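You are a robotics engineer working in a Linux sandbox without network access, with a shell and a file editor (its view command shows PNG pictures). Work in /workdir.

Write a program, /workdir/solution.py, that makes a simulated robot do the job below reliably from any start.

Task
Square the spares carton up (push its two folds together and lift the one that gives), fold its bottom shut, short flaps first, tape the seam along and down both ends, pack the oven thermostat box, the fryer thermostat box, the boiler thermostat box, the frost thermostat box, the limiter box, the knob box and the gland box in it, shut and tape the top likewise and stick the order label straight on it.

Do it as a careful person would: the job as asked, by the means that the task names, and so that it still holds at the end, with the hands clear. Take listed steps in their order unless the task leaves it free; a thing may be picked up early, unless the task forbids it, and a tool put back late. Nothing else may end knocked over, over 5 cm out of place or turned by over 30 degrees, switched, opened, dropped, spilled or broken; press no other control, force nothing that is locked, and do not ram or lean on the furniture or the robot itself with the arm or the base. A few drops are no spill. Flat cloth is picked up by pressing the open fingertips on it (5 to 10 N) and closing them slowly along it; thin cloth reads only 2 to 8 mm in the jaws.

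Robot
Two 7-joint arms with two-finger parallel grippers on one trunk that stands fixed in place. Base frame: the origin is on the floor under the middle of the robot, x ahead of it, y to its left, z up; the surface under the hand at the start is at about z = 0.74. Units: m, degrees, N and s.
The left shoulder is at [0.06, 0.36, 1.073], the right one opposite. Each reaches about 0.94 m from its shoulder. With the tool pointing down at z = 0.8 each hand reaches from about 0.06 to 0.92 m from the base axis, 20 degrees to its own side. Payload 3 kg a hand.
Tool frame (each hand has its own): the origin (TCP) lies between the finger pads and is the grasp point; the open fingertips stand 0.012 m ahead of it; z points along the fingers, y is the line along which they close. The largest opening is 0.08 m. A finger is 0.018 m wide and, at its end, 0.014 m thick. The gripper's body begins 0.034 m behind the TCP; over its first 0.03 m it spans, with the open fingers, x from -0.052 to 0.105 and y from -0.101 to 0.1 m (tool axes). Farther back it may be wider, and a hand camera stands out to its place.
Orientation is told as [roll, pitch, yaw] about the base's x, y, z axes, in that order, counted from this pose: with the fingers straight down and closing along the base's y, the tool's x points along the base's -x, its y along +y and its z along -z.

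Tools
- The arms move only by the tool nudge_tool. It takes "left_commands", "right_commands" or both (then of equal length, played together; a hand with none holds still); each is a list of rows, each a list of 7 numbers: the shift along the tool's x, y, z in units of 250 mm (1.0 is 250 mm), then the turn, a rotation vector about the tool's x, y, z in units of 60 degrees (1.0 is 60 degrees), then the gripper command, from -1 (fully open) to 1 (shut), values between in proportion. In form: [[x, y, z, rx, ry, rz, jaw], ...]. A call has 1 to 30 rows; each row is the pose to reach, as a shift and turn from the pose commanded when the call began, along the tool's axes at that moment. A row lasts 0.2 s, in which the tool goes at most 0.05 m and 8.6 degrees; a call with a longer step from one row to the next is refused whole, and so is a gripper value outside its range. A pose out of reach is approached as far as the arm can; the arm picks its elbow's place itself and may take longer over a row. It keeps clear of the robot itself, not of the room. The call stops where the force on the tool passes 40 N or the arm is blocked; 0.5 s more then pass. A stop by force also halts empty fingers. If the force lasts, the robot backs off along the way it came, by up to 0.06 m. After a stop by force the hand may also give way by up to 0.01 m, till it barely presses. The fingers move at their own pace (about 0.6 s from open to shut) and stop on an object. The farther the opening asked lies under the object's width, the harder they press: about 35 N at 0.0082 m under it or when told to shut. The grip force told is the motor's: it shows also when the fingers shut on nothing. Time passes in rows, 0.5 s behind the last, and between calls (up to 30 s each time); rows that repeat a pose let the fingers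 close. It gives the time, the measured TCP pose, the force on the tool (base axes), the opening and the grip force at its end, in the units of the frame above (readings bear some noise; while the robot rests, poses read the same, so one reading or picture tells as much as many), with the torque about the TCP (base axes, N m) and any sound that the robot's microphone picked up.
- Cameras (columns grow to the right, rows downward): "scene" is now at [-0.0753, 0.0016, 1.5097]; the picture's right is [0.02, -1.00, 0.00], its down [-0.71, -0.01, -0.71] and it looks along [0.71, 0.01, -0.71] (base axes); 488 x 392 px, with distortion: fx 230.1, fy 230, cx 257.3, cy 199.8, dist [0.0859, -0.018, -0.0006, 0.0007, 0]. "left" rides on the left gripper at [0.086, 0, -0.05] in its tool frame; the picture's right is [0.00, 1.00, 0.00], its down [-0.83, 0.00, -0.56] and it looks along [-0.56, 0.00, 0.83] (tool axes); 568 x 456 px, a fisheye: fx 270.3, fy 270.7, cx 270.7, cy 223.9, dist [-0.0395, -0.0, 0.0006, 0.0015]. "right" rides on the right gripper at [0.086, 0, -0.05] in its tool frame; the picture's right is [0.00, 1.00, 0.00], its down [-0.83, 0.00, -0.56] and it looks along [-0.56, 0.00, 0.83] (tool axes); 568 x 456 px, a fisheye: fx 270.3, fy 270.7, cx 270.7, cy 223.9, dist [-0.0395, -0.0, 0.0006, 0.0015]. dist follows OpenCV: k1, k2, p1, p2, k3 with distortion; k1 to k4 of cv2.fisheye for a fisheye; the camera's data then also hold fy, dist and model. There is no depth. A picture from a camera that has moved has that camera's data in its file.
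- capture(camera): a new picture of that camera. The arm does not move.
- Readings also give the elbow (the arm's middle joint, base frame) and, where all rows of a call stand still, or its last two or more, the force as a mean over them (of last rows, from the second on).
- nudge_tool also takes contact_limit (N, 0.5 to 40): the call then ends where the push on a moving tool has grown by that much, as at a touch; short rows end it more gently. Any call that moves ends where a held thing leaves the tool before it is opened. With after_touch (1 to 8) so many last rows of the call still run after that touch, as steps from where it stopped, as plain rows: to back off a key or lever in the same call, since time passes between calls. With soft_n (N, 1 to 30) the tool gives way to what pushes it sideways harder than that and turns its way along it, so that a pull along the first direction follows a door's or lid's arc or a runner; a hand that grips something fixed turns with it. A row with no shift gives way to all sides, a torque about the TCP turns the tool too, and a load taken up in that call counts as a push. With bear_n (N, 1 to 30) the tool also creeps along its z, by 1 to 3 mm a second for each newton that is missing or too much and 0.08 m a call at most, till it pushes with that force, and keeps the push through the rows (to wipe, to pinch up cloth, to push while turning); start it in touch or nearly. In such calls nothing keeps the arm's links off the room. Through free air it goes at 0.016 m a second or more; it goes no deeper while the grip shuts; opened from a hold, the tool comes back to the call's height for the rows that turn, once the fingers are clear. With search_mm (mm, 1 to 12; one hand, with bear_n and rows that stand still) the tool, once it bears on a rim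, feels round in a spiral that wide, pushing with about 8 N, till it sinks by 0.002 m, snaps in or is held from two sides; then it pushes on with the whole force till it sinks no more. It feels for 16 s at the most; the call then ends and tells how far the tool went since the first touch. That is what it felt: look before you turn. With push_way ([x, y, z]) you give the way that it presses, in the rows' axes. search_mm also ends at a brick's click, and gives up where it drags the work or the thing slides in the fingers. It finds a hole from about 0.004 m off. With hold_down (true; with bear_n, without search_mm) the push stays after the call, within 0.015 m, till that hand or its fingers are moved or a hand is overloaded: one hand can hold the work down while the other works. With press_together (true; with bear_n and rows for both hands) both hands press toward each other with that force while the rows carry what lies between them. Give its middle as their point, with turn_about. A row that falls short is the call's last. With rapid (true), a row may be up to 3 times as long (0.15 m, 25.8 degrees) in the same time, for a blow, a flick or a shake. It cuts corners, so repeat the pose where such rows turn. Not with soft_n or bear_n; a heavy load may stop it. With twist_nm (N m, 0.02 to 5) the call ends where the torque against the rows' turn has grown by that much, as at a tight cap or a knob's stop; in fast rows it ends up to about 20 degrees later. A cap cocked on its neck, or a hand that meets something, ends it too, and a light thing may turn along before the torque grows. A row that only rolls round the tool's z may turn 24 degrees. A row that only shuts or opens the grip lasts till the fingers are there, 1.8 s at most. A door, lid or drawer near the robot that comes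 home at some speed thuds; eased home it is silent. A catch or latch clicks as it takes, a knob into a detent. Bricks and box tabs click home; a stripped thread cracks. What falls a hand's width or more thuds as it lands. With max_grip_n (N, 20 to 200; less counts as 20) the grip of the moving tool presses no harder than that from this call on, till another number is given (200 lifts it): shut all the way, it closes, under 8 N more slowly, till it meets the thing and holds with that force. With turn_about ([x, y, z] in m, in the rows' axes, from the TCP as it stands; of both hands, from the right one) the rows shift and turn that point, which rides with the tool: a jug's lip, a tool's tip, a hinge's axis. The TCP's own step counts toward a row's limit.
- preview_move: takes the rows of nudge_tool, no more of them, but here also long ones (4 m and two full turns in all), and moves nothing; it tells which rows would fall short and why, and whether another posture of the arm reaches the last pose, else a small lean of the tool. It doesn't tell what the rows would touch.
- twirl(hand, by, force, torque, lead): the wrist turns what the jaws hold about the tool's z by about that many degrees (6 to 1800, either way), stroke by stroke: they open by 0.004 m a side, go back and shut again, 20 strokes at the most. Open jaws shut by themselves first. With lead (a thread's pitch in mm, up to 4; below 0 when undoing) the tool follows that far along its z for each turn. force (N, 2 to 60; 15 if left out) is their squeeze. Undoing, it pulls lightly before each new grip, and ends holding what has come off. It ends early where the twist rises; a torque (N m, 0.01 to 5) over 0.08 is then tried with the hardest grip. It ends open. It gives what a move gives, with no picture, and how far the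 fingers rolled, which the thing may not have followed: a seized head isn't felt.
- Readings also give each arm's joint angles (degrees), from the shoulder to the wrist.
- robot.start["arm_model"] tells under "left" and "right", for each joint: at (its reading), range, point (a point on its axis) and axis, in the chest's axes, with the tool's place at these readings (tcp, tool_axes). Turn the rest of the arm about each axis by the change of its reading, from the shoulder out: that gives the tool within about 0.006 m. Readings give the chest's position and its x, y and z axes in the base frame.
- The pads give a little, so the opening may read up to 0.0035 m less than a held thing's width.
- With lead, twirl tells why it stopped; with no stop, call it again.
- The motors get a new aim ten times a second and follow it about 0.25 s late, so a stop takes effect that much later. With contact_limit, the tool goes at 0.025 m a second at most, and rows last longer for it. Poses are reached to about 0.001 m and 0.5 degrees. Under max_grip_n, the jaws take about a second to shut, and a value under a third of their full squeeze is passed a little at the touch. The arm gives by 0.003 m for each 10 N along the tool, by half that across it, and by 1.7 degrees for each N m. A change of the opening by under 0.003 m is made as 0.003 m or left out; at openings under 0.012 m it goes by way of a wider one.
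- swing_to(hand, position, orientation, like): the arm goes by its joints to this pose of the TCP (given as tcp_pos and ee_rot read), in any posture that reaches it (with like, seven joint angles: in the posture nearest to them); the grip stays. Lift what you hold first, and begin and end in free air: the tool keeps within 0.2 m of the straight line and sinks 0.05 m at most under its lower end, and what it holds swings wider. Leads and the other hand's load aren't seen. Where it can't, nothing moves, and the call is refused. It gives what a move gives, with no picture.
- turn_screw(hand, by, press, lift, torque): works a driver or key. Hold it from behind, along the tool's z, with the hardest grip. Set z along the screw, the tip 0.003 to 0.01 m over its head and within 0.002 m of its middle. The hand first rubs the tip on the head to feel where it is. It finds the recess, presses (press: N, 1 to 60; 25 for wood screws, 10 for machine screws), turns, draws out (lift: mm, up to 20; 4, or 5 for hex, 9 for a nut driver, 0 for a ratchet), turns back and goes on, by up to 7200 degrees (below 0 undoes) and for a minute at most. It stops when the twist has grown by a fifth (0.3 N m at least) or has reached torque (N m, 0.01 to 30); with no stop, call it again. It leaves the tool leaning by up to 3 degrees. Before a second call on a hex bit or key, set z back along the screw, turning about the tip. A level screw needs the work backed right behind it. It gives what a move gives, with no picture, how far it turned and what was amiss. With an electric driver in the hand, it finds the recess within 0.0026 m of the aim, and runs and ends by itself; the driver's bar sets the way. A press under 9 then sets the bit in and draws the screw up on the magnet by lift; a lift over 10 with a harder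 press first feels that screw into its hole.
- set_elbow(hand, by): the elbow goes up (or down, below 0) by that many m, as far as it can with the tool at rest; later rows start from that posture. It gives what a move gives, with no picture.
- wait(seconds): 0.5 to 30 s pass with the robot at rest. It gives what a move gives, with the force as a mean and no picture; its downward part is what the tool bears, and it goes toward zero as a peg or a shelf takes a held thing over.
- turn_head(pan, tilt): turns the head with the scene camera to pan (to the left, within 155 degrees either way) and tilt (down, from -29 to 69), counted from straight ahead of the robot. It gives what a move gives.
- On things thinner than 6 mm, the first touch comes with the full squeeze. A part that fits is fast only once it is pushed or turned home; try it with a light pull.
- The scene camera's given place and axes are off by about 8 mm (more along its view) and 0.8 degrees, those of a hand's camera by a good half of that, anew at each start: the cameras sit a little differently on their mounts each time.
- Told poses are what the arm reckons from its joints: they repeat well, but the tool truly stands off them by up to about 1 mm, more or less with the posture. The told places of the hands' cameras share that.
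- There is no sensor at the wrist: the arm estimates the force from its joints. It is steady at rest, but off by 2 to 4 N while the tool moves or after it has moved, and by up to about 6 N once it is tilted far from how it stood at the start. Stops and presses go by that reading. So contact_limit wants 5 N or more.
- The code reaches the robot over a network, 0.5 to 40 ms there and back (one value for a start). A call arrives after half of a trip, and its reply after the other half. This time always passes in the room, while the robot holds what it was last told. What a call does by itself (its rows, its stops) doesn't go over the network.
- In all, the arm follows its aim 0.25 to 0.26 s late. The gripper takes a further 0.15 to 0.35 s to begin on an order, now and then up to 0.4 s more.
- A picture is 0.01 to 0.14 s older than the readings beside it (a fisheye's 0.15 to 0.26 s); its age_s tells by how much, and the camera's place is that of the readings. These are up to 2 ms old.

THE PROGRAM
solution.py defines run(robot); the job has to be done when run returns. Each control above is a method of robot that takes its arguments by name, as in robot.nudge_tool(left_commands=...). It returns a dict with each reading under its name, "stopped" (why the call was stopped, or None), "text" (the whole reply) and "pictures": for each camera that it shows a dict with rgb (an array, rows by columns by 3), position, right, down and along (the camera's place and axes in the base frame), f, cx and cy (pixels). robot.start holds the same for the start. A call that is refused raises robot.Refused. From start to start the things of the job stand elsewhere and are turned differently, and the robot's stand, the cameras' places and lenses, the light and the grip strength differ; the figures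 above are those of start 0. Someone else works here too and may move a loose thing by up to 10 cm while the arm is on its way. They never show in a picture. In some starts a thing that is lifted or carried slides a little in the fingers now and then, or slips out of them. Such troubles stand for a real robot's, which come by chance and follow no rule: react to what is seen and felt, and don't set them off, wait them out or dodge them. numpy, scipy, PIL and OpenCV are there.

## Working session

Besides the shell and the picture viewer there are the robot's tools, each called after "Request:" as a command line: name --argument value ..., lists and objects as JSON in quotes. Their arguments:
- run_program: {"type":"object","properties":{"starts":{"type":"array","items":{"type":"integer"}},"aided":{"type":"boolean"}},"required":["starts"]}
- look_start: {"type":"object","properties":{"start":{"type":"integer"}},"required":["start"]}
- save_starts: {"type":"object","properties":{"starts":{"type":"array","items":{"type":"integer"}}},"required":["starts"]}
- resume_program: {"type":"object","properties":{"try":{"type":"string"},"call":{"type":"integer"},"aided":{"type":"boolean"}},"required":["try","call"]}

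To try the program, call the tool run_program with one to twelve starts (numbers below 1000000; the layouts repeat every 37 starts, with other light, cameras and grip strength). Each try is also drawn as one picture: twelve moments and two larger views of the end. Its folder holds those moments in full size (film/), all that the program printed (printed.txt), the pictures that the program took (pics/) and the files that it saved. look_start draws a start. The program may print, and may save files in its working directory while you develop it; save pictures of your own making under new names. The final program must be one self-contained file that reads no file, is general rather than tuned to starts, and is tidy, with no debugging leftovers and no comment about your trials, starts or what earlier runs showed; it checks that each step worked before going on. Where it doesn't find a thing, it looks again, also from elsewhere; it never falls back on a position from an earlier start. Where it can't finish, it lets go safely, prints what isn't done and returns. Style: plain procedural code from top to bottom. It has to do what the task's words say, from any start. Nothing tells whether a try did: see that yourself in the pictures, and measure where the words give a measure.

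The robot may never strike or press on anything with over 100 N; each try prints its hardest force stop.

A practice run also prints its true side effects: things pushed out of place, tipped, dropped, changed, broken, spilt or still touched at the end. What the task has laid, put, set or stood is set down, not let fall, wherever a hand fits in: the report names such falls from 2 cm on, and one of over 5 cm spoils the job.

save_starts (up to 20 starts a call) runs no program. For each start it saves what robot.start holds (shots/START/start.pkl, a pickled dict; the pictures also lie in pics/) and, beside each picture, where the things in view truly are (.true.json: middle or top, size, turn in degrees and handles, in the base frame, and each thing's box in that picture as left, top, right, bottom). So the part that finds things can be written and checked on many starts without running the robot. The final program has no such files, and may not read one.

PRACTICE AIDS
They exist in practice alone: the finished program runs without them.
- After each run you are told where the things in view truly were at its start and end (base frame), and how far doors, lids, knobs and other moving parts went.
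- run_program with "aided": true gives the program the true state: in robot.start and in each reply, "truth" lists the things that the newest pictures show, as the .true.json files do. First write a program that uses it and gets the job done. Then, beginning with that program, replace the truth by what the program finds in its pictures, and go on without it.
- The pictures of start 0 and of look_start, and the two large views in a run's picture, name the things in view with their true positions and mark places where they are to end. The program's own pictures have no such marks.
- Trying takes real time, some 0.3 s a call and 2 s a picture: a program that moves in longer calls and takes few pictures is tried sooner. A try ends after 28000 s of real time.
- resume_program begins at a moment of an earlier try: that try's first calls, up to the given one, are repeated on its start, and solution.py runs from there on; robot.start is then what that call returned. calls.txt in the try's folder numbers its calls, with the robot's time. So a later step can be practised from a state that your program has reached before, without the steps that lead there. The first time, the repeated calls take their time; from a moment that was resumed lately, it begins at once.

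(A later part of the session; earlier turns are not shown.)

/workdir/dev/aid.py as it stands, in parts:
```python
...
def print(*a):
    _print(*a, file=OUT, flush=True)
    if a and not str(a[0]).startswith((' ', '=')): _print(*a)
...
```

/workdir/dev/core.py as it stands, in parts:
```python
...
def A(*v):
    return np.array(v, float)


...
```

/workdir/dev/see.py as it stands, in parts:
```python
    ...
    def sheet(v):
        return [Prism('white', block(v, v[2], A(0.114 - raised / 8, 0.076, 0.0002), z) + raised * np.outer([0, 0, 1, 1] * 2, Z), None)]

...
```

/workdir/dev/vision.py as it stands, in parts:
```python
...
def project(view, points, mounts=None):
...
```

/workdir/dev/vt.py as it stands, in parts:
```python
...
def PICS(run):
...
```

```bash
cd /workdir/dev; cat pack.py; cat chk_final.py; ls /workdir/runs/150_start465/pics | tail -30
```

```text
# ---------------------------------------------------------------- the boxes

BITE, HOVER = 0.005, 0.09  # depth of a grip; distance of the last look
# Places in the carton: the row, the hand's tilt (to reach toward the left end), and how far along it goes in and sets down.
SLOTS = (1, 30, 0.033, 0.047), (-1, 30, 0.033, 0.047), (1, 0, 0, -0.017), (-1, 0, 0, -0.017)
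Grasp = namedtuple('Grasp', 'hand turn lean skew spare offset')


def hand_points(width):
    """Points on the outside of a hand, in its tool frame."""
    fingers = [(x, side * (width / 2 + y), z) for x in np.linspace(-0.009, 0.009, 5) for side in (-1, 1)
               for y, z in ((0, 0.012), (0.014, 0.012), (0.015, -0.01), (0.022, -0.03))]
    body = [(side * x, y, z) for side in (-1, 1) for x, z in ((0.022, -0.034), (0.032, -0.1)) for y in np.linspace(-0.1, 0.1, 9)]
    fittings = [(x, y, z) for x in (-0.052, 0.07, 0.108) for y in (-0.02, 0.02) for z in (-0.046, -0.088)]
    wrist = [(0.055 * cos(a), 0.055 * sin(a), z) for a in range(0, 360, 45) for z in (-0.12, -0.2)]
    return np.array(fingers + body + fittings + wrist)


def clearance(points, blocks):
    """The least gap between these points and the table or the blocks."""
    gaps = [points[:, 2].min() - TABLE]
    for centre, yaw, size in blocks:
        local = np.abs((points - at(centre, TABLE)) @ rot(Z, yaw))
        gaps.append((local - A(0.5, 0.5, 1) * size).max(axis=1).min())
    return min(gaps)


def span(box, grasp):
    """How wide a box is between the jaws."""
    return box.size[0 if grasp.turn % 180 else 1] / cos(grasp.skew) + 0.018 * abs(sin(grasp.skew))


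def grasp_pose(box, grasp):
    """The pose and the opening with which the hand comes to a box."""
    yaw = box.yaw + grasp.turn + grasp.skew
    R = rot(way(yaw - 90), grasp.lean) @ upright(yaw)
    depth = 0.01 if grasp.lean else BITE
    return at(box.centre, TABLE + box.size[2] - depth) - grasp.offset * way(yaw), R, min(0.08, span(box, grasp) + grasp.spare)


def can_grasp(box, grasp, blocks):
    p, R, width = grasp_pose(box, grasp)
    side = SIDE[grasp.hand]
    arm = p - at(SHOULDER[grasp.hand], 1.073)
    if not -228 < side * split(grasp.hand, R)[1] < 95 or np.linalg.norm(arm - 0.22 * R[:, 2]) > 0.84 or np.linalg.norm(arm) > 0.945:
        return False
    points = np.vstack([hand_points(width) - back * Z for back in (0, 0.03, 0.06, HOVER)]) @ R.T + p
    farther = p + 0.005 * unit(at(arm, 0))
    return clearance(points, blocks) > grasp.spare / 5 and all(posture(grasp.hand, farther + up * Z, R) is not None for up in (0, 0.1))


def packing_grasp(box, others):
    """An upright grasp across the narrow side, off its middle by as much as the hand needs in the carton, or None."""
    turns = sorted((-90, 90), key=lambda turn: abs(near(box.yaw + turn, -60) + 60))
    grasps = (Grasp('left', turn, 0, 0, spare, box.size[1] / 2 - 0.023) for spare in (0.018, 0.01) for turn in turns)
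    return next((grasp for grasp in grasps if can_grasp(box, grasp, others + [packing_carton()])), None)


def any_grasps(box):
    """Every way to pick a box up, the surest first."""
    hands = [hand for hand in SIDE if hand == 'left' or (box.centre[1] < 0.1 and S.top is None)]
    leans, offsets = (0, 15, -15, 28, -28, 33, -45, 45, -56, 56), (0, 0.011, -0.011, 0.02, -0.02, 0.026, -0.026, 0.033, -0.033)
    grasps = map(Grasp._make, product(hands, (-90, 90, 0, 180), leans, (0, 12, -12, 24, -24), (0.018, 0.008, 0.004), offsets))
    grasps = [g for g in grasps if abs(g.offset) + 0.026 * abs(sin(g.skew)) < box.size[1 if g.turn % 180 else 0] / 2 - 0.0035]
    tight = {g: min(g.spare, 0.08 - span(box, g)) for g in grasps}
    return sorted((g for g in grasps if tight[g] > 0.0035), key=lambda g: (
        abs(g.lean) + 1.5 * abs(g.skew) + 70 * (g.hand == 'right') + 4000 * (0.018 - tight[g]) + 2000 * abs(g.offset)))


def flat_block(height=0.04):
    return Block(S.flat, S.flat[2], (0.41, 0.275, height))


def packing_carton():
    return Block(S.centre if S.top else S.spot, 0, (2 * WIDE + 0.04, 2 * LONG + 0.02, 0.195))


def beside(name):
    return [box for other, box in S.boxes.items() if other != name]


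def plan_move(name, obstacles, barred):
    """A grasp and a free place for a box, or None: a place outside the barred discs from which it can be packed,
    or else a halt on the way at which the left hand has less far to reach for it."""
    box, others, grasps = S.boxes[name], beside(name), {}
    table = [A(x, y, 0) for x in np.arange(S.corner[0] + 0.06, 0.86, 0.02) for y in np.arange(S.corner[1] - 0.06, -0.1, -0.02)]
    ring = np.array([at(0.055 * way(angle), TABLE + 0.005) for angle in range(0, 360, 30)])

    def room(p):
        return min([0.12] + [np.linalg.norm(p - other.centre) for other in others] + [np.linalg.norm(p - q) - r + 0.12 for q, r in barred])

    def reach(p):
        return np.linalg.norm(p - SHOULDER['left'])

    for grasp in any_grasps(box):
        if len(grasps) < 6 and grasp[:3] not in grasps and can_grasp(box, grasp, others + obstacles):
            grasps[grasp[:3]] = grasp
    places = [p for p in table if p[1] > 0.2 and room(p) > 0.09]
    places.sort(key=lambda p: 0.01 * np.linalg.norm(p - A(0.62, 0.42, 0)) - room(p))
    halts = sorted((p for p in table if reach(p) < reach(box.centre) - 0.04 and clearance(p + ring, others + obstacles) > 0), key=reach)
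    for grasp, spots in product(grasps.values(), (places, halts)):
        for p, facing in product(spots, (-90, -60, -30, 0, -120, -150, 180, 30, 60)):
            moved = Block(p, facing - grasp.turn, box.size)
            if can_grasp(moved, grasp._replace(skew=0), others + obstacles) and (spots is halts or packing_grasp(moved, others)):
                return grasp, moved
    return None


def holds_box(hand):
    return S.jaw[hand] == 0 and opening(hand) > 0.024


def pick(name, grasp):
    """Come up to a box, look once more and take it; False if it lies otherwise than was thought."""
    hand, box = grasp.hand, S.boxes[name]
    p, R, width = grasp_pose(box, grasp)
    over(hand, p - HOVER * R[:, 2], R, width)
    go(**{hand: (p - HOVER * R[:, 2], R)}, step=0.03, hold=1)
    share, seen = box_in(look(hand), name, around(box.centre, 0.13))
    chk_box(name, share, seen, 0.002)  #DEV
    need(share > 0.5, f'the {name} box is not where it was')
    seen = S.boxes[name] = seen._replace(yaw=near(seen.yaw, box.yaw, 90 if seen.size[1] - seen.size[0] < 0.003 else 180))
    if np.linalg.norm(seen.centre - box.centre) > 0.01 or abs(seen.yaw - box.yaw) > 10 or not np.allclose(seen.size, box.size, atol=0.003):
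        return False
    p, R, width = grasp_pose(seen, grasp)
    go(**{hand: (p - 0.03 * R[:, 2], R)}, step=0.015)
    go(**{hand: (p, R)}, step=0.006, hold=1, options={'contact_limit': 10})
    grip(hand, 0, 2, max_grip_n=20)
    print('   gripped', name, opening(hand), S.reply['clock'])  #DEV
    need(-0.009 < opening(hand) - box.size[0 if grasp.turn % 180 else 1] < 0.016, f'the {name} box is not in the jaws')
    shift(hand, 0.06 * Z, step=0.015)
    return True


def lower(hand, most):
    """Go down until what is held touches."""
    with suppress(Trouble):
        shift(hand, -most * Z, step=0.002, options={'contact_limit': 8})


def set_down(name, grasp, place):
    """Put the held box on the table."""
    hand, (p, R, width) = grasp.hand, grasp_pose(place, grasp._replace(skew=0))
    over(hand, p, R)
    go(**{hand: (p + 0.016 * Z, R)}, step=0.02)
    lower(hand, 0.018)
    st('placed')  #DEV
    grip(hand, width, max_grip_n=200)
    shift(hand, 0.06 * Z, step=0.015)
    S.boxes[name] = place


def stow(name, grasp):
    """Set the held box down on a free place in the carton, else on a pile that leaves it room under the flaps."""
    need(see_carton(look('right', 'scene')) is not None, 'the carton is not where it was')
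    width, _, height = S.boxes[name].size
    slot = S.piles.index(0) if 0 in S.piles else min((0, 3, 2, 1), key=lambda slot: max(0.09, S.piles[slot] + height))
    hand, along, (row, tilt, middle, end) = grasp.hand, way(near(S.yaw, 90, 180)), SLOTS[slot]
    across = row * np.cross(along, Z)
    R = rot(np.cross(along, Z), tilt) @ upright(azimuth(across))

    def inside(s, z):
        return at(S.centre + 0.028 * across + s * along, z), R

    low = TABLE + 2 * CARD + S.piles[slot] + width / 2 * sin(tilt) + (height - BITE) * cos(tilt)
    over(hand, *inside(middle, ABOVE), swivel=40)
    try:
        go(**{hand: [inside(middle, ABOVE), inside(middle, low + 0.06), inside(end, low + 0.014)]}, step=0.02)
    except Trouble:
        if pose(hand)[0][2] > low + 0.03:
            S.piles[slot] += 0.04 * (holds_box(hand) and pose(hand)[0][2] < low + 0.07)  # something lies there already
            raise
    lower(hand, S.aim[hand][0][2] - low + 0.003)
    st('set'); print('   set', opening(hand), round(pose(hand)[0][2] - low, 4), bool(S.reply['stopped']))  #DEV
    grip(hand, width + 0.01, max_grip_n=200)
    del S.boxes[name]
    S.piles[slot] += height
    shift(hand, -0.012 * R[:, 2], step=0.004, jaws={hand: width + (0.024 if tilt else 0.01)})
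    shift(hand, -0.018 * R[:, 2], step=0.006)
    go(**{hand: [inside(middle, low + 0.06), inside(middle, ABOVE)]}, step=0.03)
    show_boxes()  #DEV


def transfer(name, grasp, put, *where):
    """Pick a box up and put it somewhere. After a mishap it is put back if it is still held, and else looked for."""
    hand = grasp.hand
    if hand == 'right':
        park()
    try:
        if pick(name, grasp):
            put(name, grasp, *where)
    except Trouble as trouble:
        print(f'The {name} box: {trouble}')
        if holds_box(hand):
            go(**{hand: (at(S.aim[hand][0], ABOVE), S.aim[hand][1])}, step=0.02)
            set_down(name, grasp, S.boxes[name])
        elif S.top and clearance(at(pose(hand)[0], 0.85)[None], [packing_carton()]) < 0:
            S.boxes.pop(name, None)
            with suppress(Trouble):  # unless it is seen on the table, it lies in the carton
                find_boxes([name], 0.8)
        else:
            if S.jaw[hand] == 0:
                grip(hand, 0.08, max_grip_n=200)
            shift(hand, 0.02 * Z, step=0.01)
            if hand == 'right':
                park()
            find_boxes(list(S.boxes))
    if hand == 'right':
        park()


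def clear_away():
    """Move the boxes that are in the way of the carton or out of an upright hand's reach."""
    obstacles = [flat_block(0.016), Block(S.gun[0] + rot(Z, S.gun[1]) @ HUB, S.gun[1], (0.1, 0.1, 0.058))]
    barred = [(S.spot, 0.265), (at(S.flat, 0) - 0.205 * way(S.flat[2]), 0.09)]

    def in_the_way(box):
        return any(np.linalg.norm(box.centre - q) < r - 0.02 for q, r in barred)

    for _ in range(9):
        for name in sorted(S.boxes, key=lambda name: np.linalg.norm(S.boxes[name].centre - S.spot)):
            box = S.boxes[name]
            if in_the_way(box) or not packing_grasp(box, []):
                plan = plan_move(name, obstacles, barred)
                print('   move', name, plan and (tuple(plan[0]), mm(plan[1].centre), plan[1].yaw))  #DEV
                if plan:
                    transfer(name, plan[0], set_down, plan[1])
                elif box.centre[1] < 0.1:
                    barred[2:] = [(A(0.57, 0.3, 0), 0.15)]  # make room where both hands reach


def pack(name):
    """Put one box into the carton, if need be by way of another place."""
    for _ in range(8):
        grasp = packing_grasp(S.boxes[name], beside(name))
        if grasp:
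            transfer(name, grasp, stow)
        else:
            plan = plan_move(name, [packing_carton()], [(S.centre, 0.265)])
            need(plan, f'the {name} box cannot be reached')
            print('   move', name, tuple(plan[0]))  #DEV
            transfer(name, plan[0], set_down, plan[1])
        if name not in S.boxes:
            return
    raise Trouble(f'the {name} box could not be picked up')
import sys, os
exec(open('/workdir/dev/vt.py').read())
what, runs = sys.argv[1], sys.argv[2:]
ims = []
for run in runs:
    P = PICS(run)
    cams = {int(f[:3]): f[4:-4] for f in os.listdir(f'/workdir/runs/{run}/pics') if f.endswith('.png') and f[:3].isdigit()}
    def im(n, v, c=None, h=70, size=160):
        i = v.lens['rgb'][..., ::-1].copy(); i = np.clip(255 * (i / 255.0) ** 0.75, 0, 255).astype(np.uint8)
        if c is not None:
            u = project(v, np.array([c]))[0]
            i = cv2.getRectSubPix(i, (2 * h, 2 * h), (float(u[0]), float(u[1])))
        i = cv2.resize(i, (size, size), interpolation=cv2.INTER_CUBIC); cv2.putText(i, f'{run[-3:]}/{n}', (3, 12), 0, 0.42, (0, 255, 255), 1); return i
    left = [(n, v) for n, v in P if n and cams[n] == 'left']
    if what == 'list': print(run, [(n, cams[n][0], np.round(v.lens['position'], 2).tolist()) for n, v in P if n > 200 and cams[n] != 'scene'])
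    if what == 'tails':
        pos = lambda v: v.lens['position']
        far = [(n, v) for n, v in left if n > 150 and abs(pos(v)[0] - 0.85) < 0.025 and pos(v)[2] > 0.95 and pos(v)[1] < 0.25]
        near_ = [(n, v) for n, v in left if n > 150 and abs(pos(v)[0] - 0.40) < 0.025 and pos(v)[2] > 0.95 and pos(v)[1] < 0.25]
        print(run, [n for n, _ in far], [n for n, _ in near_])
        for hi in (True, False):
            for grp, x in ((far, 0.759), (near_, 0.511)):
                g = [(n, v) for n, v in grp if (pos(v)[2] > 1.02) == hi]
                if g: n, v = g[-1]; ims.append(im(n, v, A(x, pos(v)[1] - 0.125, (0.929 if hi else 0.845) - 0.025), 110))
                else: ims.append(np.zeros((160, 160, 3), np.uint8))
    if what == 'inside':
        sc = [(n, v) for n, v in P if cams[n] == 'scene' and n > 250]
        n0 = sc[-1][0]
        for cam in ('left', 'right'):
            n, v = next((n, v) for n, v in P if n > n0 and cams[n] == cam and abs(v.lens['position'][0] - 0.635) < 0.03 and v.lens['position'][2] > 1.05)
            ims.append(im(n, v, A(0.635, v.lens['position'][1] - 0.36 * (1 if cam == 'left' else -1), 0.81), 75, 210))
sheet(ims, 8 if what == 'tails' else 6) if ims else None
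523_left.json
523_left.png
527_left.json
527_left.png
531_left.json
531_left.png
534_left.json
534_left.png
538_left.json
538_left.png
541_left.json
541_left.png
545_left.json
545_left.png
548_left.json
548_left.png
553_left.json
553_left.png
557_left.json
557_left.png
561_left.json
561_left.png
564_left.json
564_left.png
568_left.json
568_left.png
571_left.json
571_left.png
576_left.json
576_left.png
```

View /workdir/runs/150_start465/film.png

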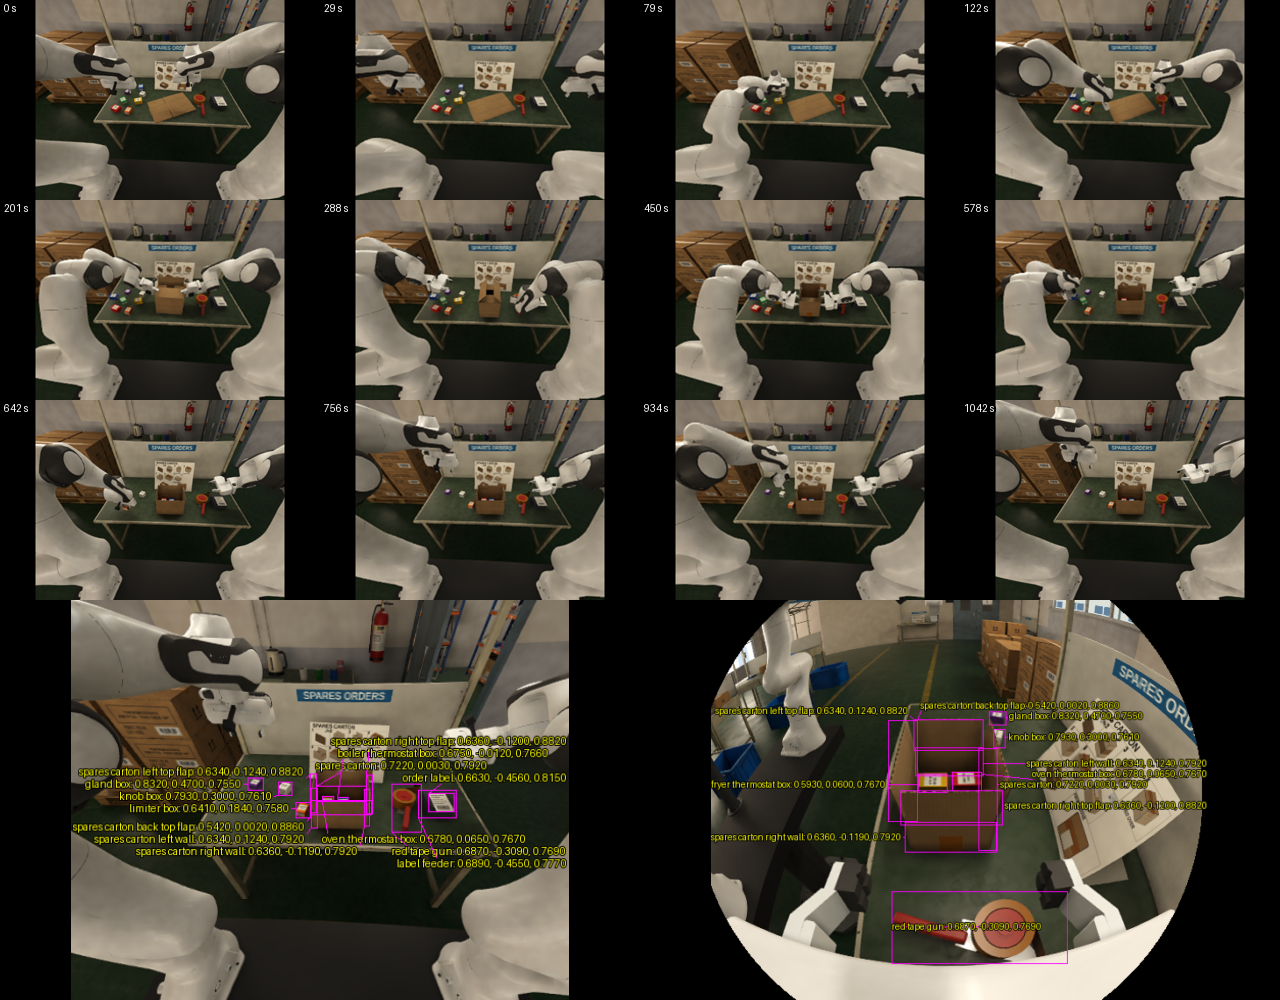

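```bash
cd /workdir/dev; sed -n '/^def box_in/,/^def gun_in/p' see.py | head -120; grep -n "def find_boxes" -A40 see.py job.py | head -70; cat vt.py; sed -n 360,420p /workdir/runs/150_start465/calls.txt | cut -c1-160
```

```text
def box_in(views, name, area):
    """The box that fits the views best within an area, lying on whichever face, and how well it does."""
    colour, a, b, c = BOXES[name]
    best, last = (0, None), S.boxes.get(name)
    places = patches(views, colour, TABLE + 0.035, 0.06, area, 8, () if colour in PAINTS else PAINTS)
    places = [place for place in places if in_the_open(views[0], place)][:3]
    plain = ([(*last.centre[:2], last.yaw)] if last else []) + [(*place[:2], yaw) for place in places for yaw in range(0, 180, 30)]
    shaken = [(*(place + 0.015 * way(aside))[:2], yaw) for place in places[:2] for aside in range(0, 360, 90) for yaw in range(15, 180, 30)]
    for starts, (size, doubt), depth in product((plain, shaken), (((a, b, c), 0), ((c, b, a), 0.15), ((c, a, b), 0.15)), (1, 0.01)):
        if best[0] < (0.93 if starts is plain else 0.8) - doubt:
            found = best_fit(views, box_model(name, size, depth), starts, A(0.02, 0.02, 40), 0.014, 0.93)
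            if found.share - doubt > best[0] and in_the_open(views[0], found.values):
                best = found.share - doubt, Block(at(found.values, 0), found.values[2], size)
    return best


def find_boxes(names, least=0.5):
    """Look down on the left part of the table, from one place after another, until these boxes have been seen well."""
    best = dict.fromkeys(names, (least, None))
    for tried, (x, y, yaw) in enumerate(((0.6, 0.32, 0), (0.72, 0.3, -60), (0.55, 0.16, 0), (0.62, 0.5, -100))):
        unsure = [name for name in names if best[name][0] < (0.82 if tried < 2 else 0.62) or not best[name][1]]
        views = look_down('left', A(x, y, 0), yaw) if unsure else []
        for name in unsure:
            best[name] = max(best[name], box_in(views, name, (0.44, 0.97, -0.2, 0.64)), key=lambda found: found[0])
            chk_box(name, *best[name], 0.005)  #DEV
    for name, (_, box) in best.items():
        need(box, f'the {name} box is not to be seen')
        S.boxes[name] = box


def lying_gun(v):
    """The red hub and handle of the tape gun, for the place of its grip and its turn."""
    hub, handle = (at(v, 0) + rot(Z, v[2]) @ offset for offset in (at(HUB, 0.794), -0.045 * X))
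    ring = hub + 0.037 * np.array([way(angle) for angle in range(0, 360, 15)])
    return [Prism('red', np.vstack([ring - 0.003 * Z, ring]), None),
            Prism('red', block(handle, v[2], A(0.13, 0.021, 0.022), 0.76), [(1, 2), (2, 3), (3, 0), (5, 6), (6, 7), (7, 4)])]


def gun_in(views):
see.py:158:def find_boxes(names, least=0.5):
see.py-159-    """Look down on the left part of the table, from one place after another, until these boxes have been seen well."""
see.py-160-    best = dict.fromkeys(names, (least, None))
see.py-161-    for tried, (x, y, yaw) in enumerate(((0.6, 0.32, 0), (0.72, 0.3, -60), (0.55, 0.16, 0), (0.62, 0.5, -100))):
see.py-162-        unsure = [name for name in names if best[name][0] < (0.82 if tried < 2 else 0.62) or not best[name][1]]
see.py-163-        views = look_down('left', A(x, y, 0), yaw) if unsure else []
see.py-164-        for name in unsure:
see.py-165-            best[name] = max(best[name], box_in(views, name, (0.44, 0.97, -0.2, 0.64)), key=lambda found: found[0])
see.py-166-            chk_box(name, *best[name], 0.005)  #DEV
see.py-167-    for name, (_, box) in best.items():
see.py-168-        need(box, f'the {name} box is not to be seen')
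see.py-169-        S.boxes[name] = box
see.py-170-
see.py-171-
see.py-172-def lying_gun(v):
see.py-173-    """The red hub and handle of the tape gun, for the place of its grip and its turn."""
see.py-174-    hub, handle = (at(v, 0) + rot(Z, v[2]) @ offset for offset in (at(HUB, 0.794), -0.045 * X))
see.py-175-    ring = hub + 0.037 * np.array([way(angle) for angle in range(0, 360, 15)])
see.py-176-    return [Prism('red', np.vstack([ring - 0.003 * Z, ring]), None),
see.py-177-            Prism('red', block(handle, v[2], A(0.13, 0.021, 0.022), 0.76), [(1, 2), (2, 3), (3, 0), (5, 6), (6, 7), (7, 4)])]
see.py-178-
see.py-179-
see.py-180-def gun_in(views):
see.py-181-    """The place of the gun's grip and its turn, or None."""
see.py-182-    hubs = patches(views, 'red', 0.794, 0.08, (0.44, 0.97, -0.62, 0))
see.py-183-    starts = [(*(hub - 0.082 * way(yaw + 19))[:2], yaw) for hub in hubs for yaw in (0, 12, -12, 24, -24, 36, -36, 48, -48)]
see.py-184-    found = best_fit(views, lying_gun, starts, A(0.02, 0.02, 15), 0.015, 0.95, 0.006)
see.py-185-    if found.share > 0.8:
see.py-186-        chk_gun(found)  #DEV
see.py-187-        return at(found.values, 0), found.values[2]
see.py-188-
see.py-189-
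see.py-190-def handle_in(views):
see.py-191-    """The middle of the gun's handle and the way from there to its roll, whichever side it lies on, or None."""
see.py-192-    def handle(v):
see.py-193-        corners = block(0 * X, 0, A(0.125, 0.027 + v[5], 0.027 - v[5]), v[5] / 2 - 0.0135)
see.py-194-        return [Prism('red', v[:3] + corners @ (rot(Z, v[3]) @ rot(Y, v[4])).T, None)]
see.py-195-
see.py-196-    def roll_seen(yaw):
see.py-197-        points = grid(around(found.values[:3] + 0.12 * way(yaw), 0.06), 0.78, 0.005)
see.py-198-        shown = sample(np.maximum(mask(views[0], 'red'), mask(views[0], 'orange')), project(views[0], points))
import time, traceback
exec(open('/workdir/dev/offl.py').read()); exec(open('/workdir/dev/data.py').read())
for _f in 'vision see job pack gun label'.split(): exec(''.join(l for l in open(f'/workdir/dev/{_f}.py') if '#DEV' not in l))
def V(e):
    if 'state' in e:
        for k, v in e['state'].items(): setattr(S, k, v)
        S.boxes = {k: Block(*b) for k, b in S.boxes.items()}
    return view_of(e['cam'], e['pic'])
def mm(v): return '[' + ' '.join(f'{1000 * x:.1f}' for x in v) + ']'
def LL(run): return pickle.load(open(sorted(glob.glob(f'/workdir/runs/{run}*/log.pkl'), key=len)[0], 'rb'))
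def draw(view, prisms, scale=2, crop=True, radius=3):
    im = cv2.resize(view.lens['rgb'][..., ::-1], None, fx=scale, fy=scale, interpolation=cv2.INTER_CUBIC); im = np.clip(255 * (im / 255.0) ** 0.7, 0, 255).astype(np.uint8); U = []
    for p in prisms:
        for i, j in outline(view, p.corners):
            if p.edges is None or (i, j) in p.edges:
                uv = project(view, np.linspace(p.corners[i], p.corners[j], 14)); U.append(uv)
                for u in uv: cv2.circle(im, tuple(((u + 0.5) * scale - 0.5).round().astype(int)), 1, (255, 255, 0), -1)
    if crop and U:
        U = np.vstack(U); a = np.maximum((U.min(0) - 15) * scale, 0).astype(int); b = np.maximum((U.max(0) + 15) * scale, 30).astype(int); im = im[a[1]:b[1], a[0]:b[0]]
    return im
def sheet(ims, cols, size=None):
    if size: ims = [cv2.resize(i, None, fx=size / max(i.shape[:2]), fy=size / max(i.shape[:2]), interpolation=cv2.INTER_AREA) for i in ims if i.size]
    H = max(i.shape[0] for i in ims); W = max(i.shape[1] for i in ims)
    ims = [cv2.copyMakeBorder(i, 0, H - i.shape[0], 0, W - i.shape[1], cv2.BORDER_CONSTANT) for i in ims]
    while len(ims) % cols: ims.append(np.zeros_like(ims[0]))
    cv2.imwrite('/workdir/view/a.png', np.vstack([np.hstack(ims[i:i + cols]) for i in range(0, len(ims), cols)]))
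def PICS(run):
    import json
    out = []
    for f in sorted(glob.glob(f'/workdir/runs/{run}/pics/*.png')):
        if not __import__('os').path.exists(f[:-3] + 'json'): continue
        d = json.load(open(f[:-3] + 'json')); d = {k: (np.array(v) if isinstance(v, list) and k != 'dist' else v) for k, v in d.items()}
        d['rgb'] = cv2.imread(f)[..., ::-1].copy(); n, cam = f.split('/')[-1][:-4].split('_')[:2]
        out.append((int(n), view_of(cam, d)))
    return out
360 695.1 s capture
361 699.7 s nudge_tool
362 701.4 s nudge_tool
363 701.4 s capture
364 704.1 s nudge_tool
365 709.2 s nudge_tool
366 709.9 s nudge_tool
367 709.9 s capture
368 714.5 s nudge_tool
369 716.2 s swing_to
370 717.9 s nudge_tool
371 717.9 s capture
372 720.7 s nudge_tool
373 725.8 s nudge_tool
374 726.5 s nudge_tool
375 726.5 s capture
376 731.2 s nudge_tool
377 732.9 s nudge_tool
378 732.9 s capture
379 735.6 s nudge_tool
380 740.7 s nudge_tool
381 741.4 s nudge_tool
382 741.4 s capture
383 746.0 s nudge_tool
384 747.7 s nudge_tool
385 747.7 s capture
386 750.4 s nudge_tool
387 755.5 s nudge_tool
388 756.2 s nudge_tool
389 756.2 s capture
390 757.5 s nudge_tool
391 758.2 s nudge_tool
392 759.3 s nudge_tool
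393 760.8 s nudge_tool
394 766.9 s nudge_tool
395 767.0 s capture
396 767.0 s capture
397 772.7 s nudge_tool
398 773.5 s nudge_tool
399 773.5 s capture
400 778.2 s nudge_tool
401 780.0 s nudge_tool
402 780.0 s capture
403 782.9 s nudge_tool
404 788.0 s nudge_tool
405 788.7 s nudge_tool
406 788.7 s capture
407 793.3 s nudge_tool
408 795.0 s nudge_tool
409 795.0 s capture
410 797.9 s nudge_tool
411 803.0 s nudge_tool
412 803.8 s nudge_tool
413 803.8 s capture
414 808.4 s nudge_tool
415 810.1 s nudge_tool
416 810.1 s capture
417 813.2 s nudge_tool
418 818.3 s nudge_tool
419 819.0 s nudge_tool
420 819.0 s capture
```

```bash
cd /workdir/dev; cat > t_465.py <<'E'
exec(open('/workdir/dev/vt.py').read())
P = [(n, v) for n, v in PICS('150_start465') if 340 <= n <= 382]
ims = []
for n, v in P:
    print(n, np.round(v.lens['position'], 3), np.round(v.lens['along'], 2))
    i = v.lens['rgb'][..., ::-1].copy(); i = np.clip(255 * (i / 255.0) ** 0.75, 0, 255).astype(np.uint8)
    u = project(v, np.array([A(0.641, 0.184, 0.775)]))[0]
    cv2.circle(i, tuple(u.round().astype(int)), 4, (255, 0, 255), 1); cv2.putText(i, str(n), (3, 22), 0, 0.8, (0, 255, 255), 2); ims.append(i)
sheet(ims, 4, 400)
E
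python3 t_465.py; grep -n "^BOXES" -A10 *.py | head -24; sed -n '/^def in_the_open/,/^def box_in/p' see.py; sed -n '/^def box_model/,/^def /p' see.py
```

```text
341 [ 0.635 -0.355  1.094] [-0.    0.69 -0.72]
342 [-0.074  0.004  1.511] [ 0.72  0.03 -0.7 ]
353 [0.77  0.527 0.916] [-0.46 -0.33 -0.82]
359 [ 0.635 -0.354  1.094] [-0.    0.69 -0.72]
360 [-0.074  0.004  1.511] [ 0.72  0.03 -0.7 ]
372 [0.472 0.403 0.911] [ 0.55 -0.12 -0.83]
377 [ 0.635 -0.355  1.094] [-0.    0.69 -0.72]
378 [-0.075  0.004  1.511] [ 0.72  0.03 -0.7 ]
core.py:22:BOXES = {'oven thermostat': ('red', 0.052, 0.074, 0.040), 'fryer thermostat': ('yellow', 0.052, 0.074, 0.040),
core.py-23-         'boiler thermostat': ('blue', 0.052, 0.074, 0.040), 'frost thermostat': ('green', 0.052, 0.074, 0.040),
core.py-24-         'limiter': ('orange', 0.046, 0.060, 0.036), 'knob': ('white', 0.048, 0.050, 0.042), 'gland': ('purple', 0.046, 0.060, 0.030)}
core.py-25-Block = namedtuple('Block', 'centre yaw size')  # stands on the table; size[0] lies along yaw
core.py-26-
core.py-27-
core.py-28-class Trouble(Exception):
core.py-29-    """A step did not work."""
core.py-30-
core.py-31-
core.py-32-class S:
--
sol_114.py:26:BOXES = {'oven thermostat': ('red', 0.052, 0.074, 0.040), 'fryer thermostat': ('yellow', 0.052, 0.074, 0.040),
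sol_114.py-27-         'boiler thermostat': ('blue', 0.052, 0.074, 0.040), 'frost thermostat': ('green', 0.052, 0.074, 0.040),
sol_114.py-28-         'limiter': ('orange', 0.046, 0.060, 0.036), 'knob': ('white', 0.048, 0.050, 0.042), 'gland': ('purple', 0.046, 0.060, 0.030)}
sol_114.py-29-Block = namedtuple('Block', 'centre yaw size')  # stands on the table; size[0] lies along yaw
sol_114.py-30-
sol_114.py-31-
sol_114.py-32-class Trouble(Exception):
sol_114.py-33-    """A step did not work."""
sol_114.py-34-
sol_114.py-35-
sol_114.py-36-class S:
--
def in_the_open(view, place):
    """Whether what is seen at this place stands out on the dark table, and is no part of the carton or of the tape gun."""
    gun = Block(S.gun[0] + rot(Z, S.gun[1]) @ A(0.042, 0.017, 0), S.gun[1], (0.307, 0.125, 0.058))
    carton, p = packing_carton() if S.top else flat_block(), at(place, TABLE + 0.03)
    rings = p + A(0.018, 0.06)[:, None, None] * np.array([way(angle) for angle in range(0, 360, 30)])
    inner, outer = np.median(sample(view.hsv[..., 2], project(view, rings)), axis=1)
    return inner > outer and clearance(np.linspace(p, view.lens['position'], 40), [gun, carton]) > 0.002


def box_in(views, name, area):
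def box_model(name, size, depth=1.0):
    """A box's outline down to a share of its height, for its sides may be too dark to show its colour."""
    return lambda v: [Prism(BOXES[name][0], block(v, v[2], A(1, 1, depth) * size, TABLE + (1 - depth) * size[2]), None)]


def in_the_open(view, place):
```

View /workdir/view/a.png

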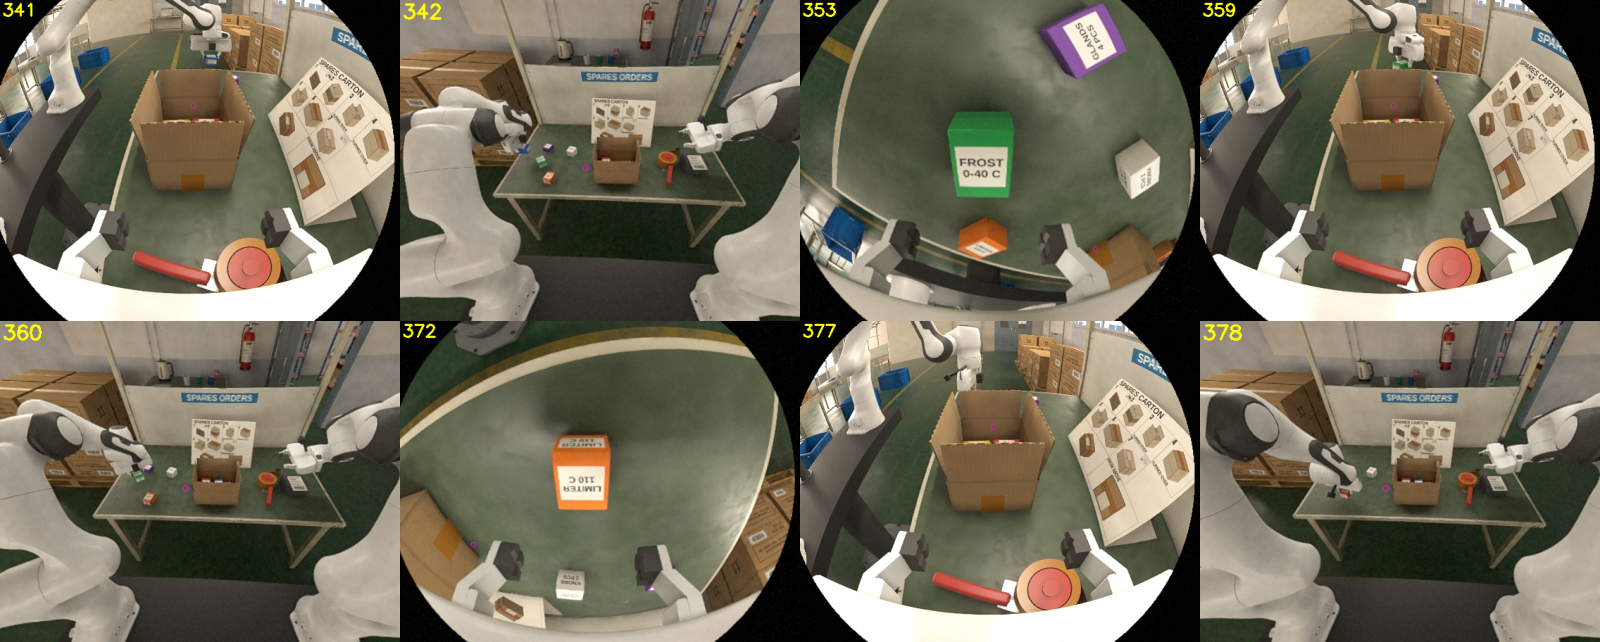

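```bash
cd /workdir/dev; sed -i 's/340 <= n <= 382/379 <= n <= 405/; s/sheet(ims, 4, 400)/sheet(ims[:6], 3, 480)/' t_465.py; python3 t_465.py; sed -n 335,362p /workdir/runs/150_start465/calls.txt | tr '\n' ';'
```

```text
383 [0.514 0.32  1.19 ] [ 0.56  0.   -0.83]
386 [0.669 0.3   0.879] [-0.17 -0.74 -0.65]
390 [0.514 0.321 1.19 ] [ 0.56 -0.   -0.83]
393 [0.67  0.3   0.879] [-0.18 -0.74 -0.65]
398 [0.514 0.321 1.19 ] [ 0.56 -0.   -0.83]
401 [0.67  0.3   0.879] [-0.18 -0.74 -0.65]
405 [0.514 0.321 1.19 ] [ 0.56 -0.   -0.83]
335 644.8 s nudge_tool;336 646.8 s wait;337 650.3 s nudge_tool;338 651.0 s nudge_tool;339 651.0 s capture;340 655.7 s nudge_tool;341 657.5 s nudge_tool;342 657.5 s capture;343 660.0 s nudge_tool;344 665.2 s nudge_tool;345 665.9 s nudge_tool;346 665.9 s capture;347 670.4 s nudge_tool;348 672.2 s nudge_tool;349 672.2 s capture;350 674.7 s nudge_tool;351 679.8 s nudge_tool;352 680.5 s nudge_tool;353 680.5 s capture;354 685.1 s nudge_tool;355 686.8 s nudge_tool;356 686.8 s capture;357 689.3 s nudge_tool;358 694.4 s nudge_tool;359 695.1 s nudge_tool;360 695.1 s capture;361 699.7 s nudge_tool;362 701.4 s nudge_tool;
```

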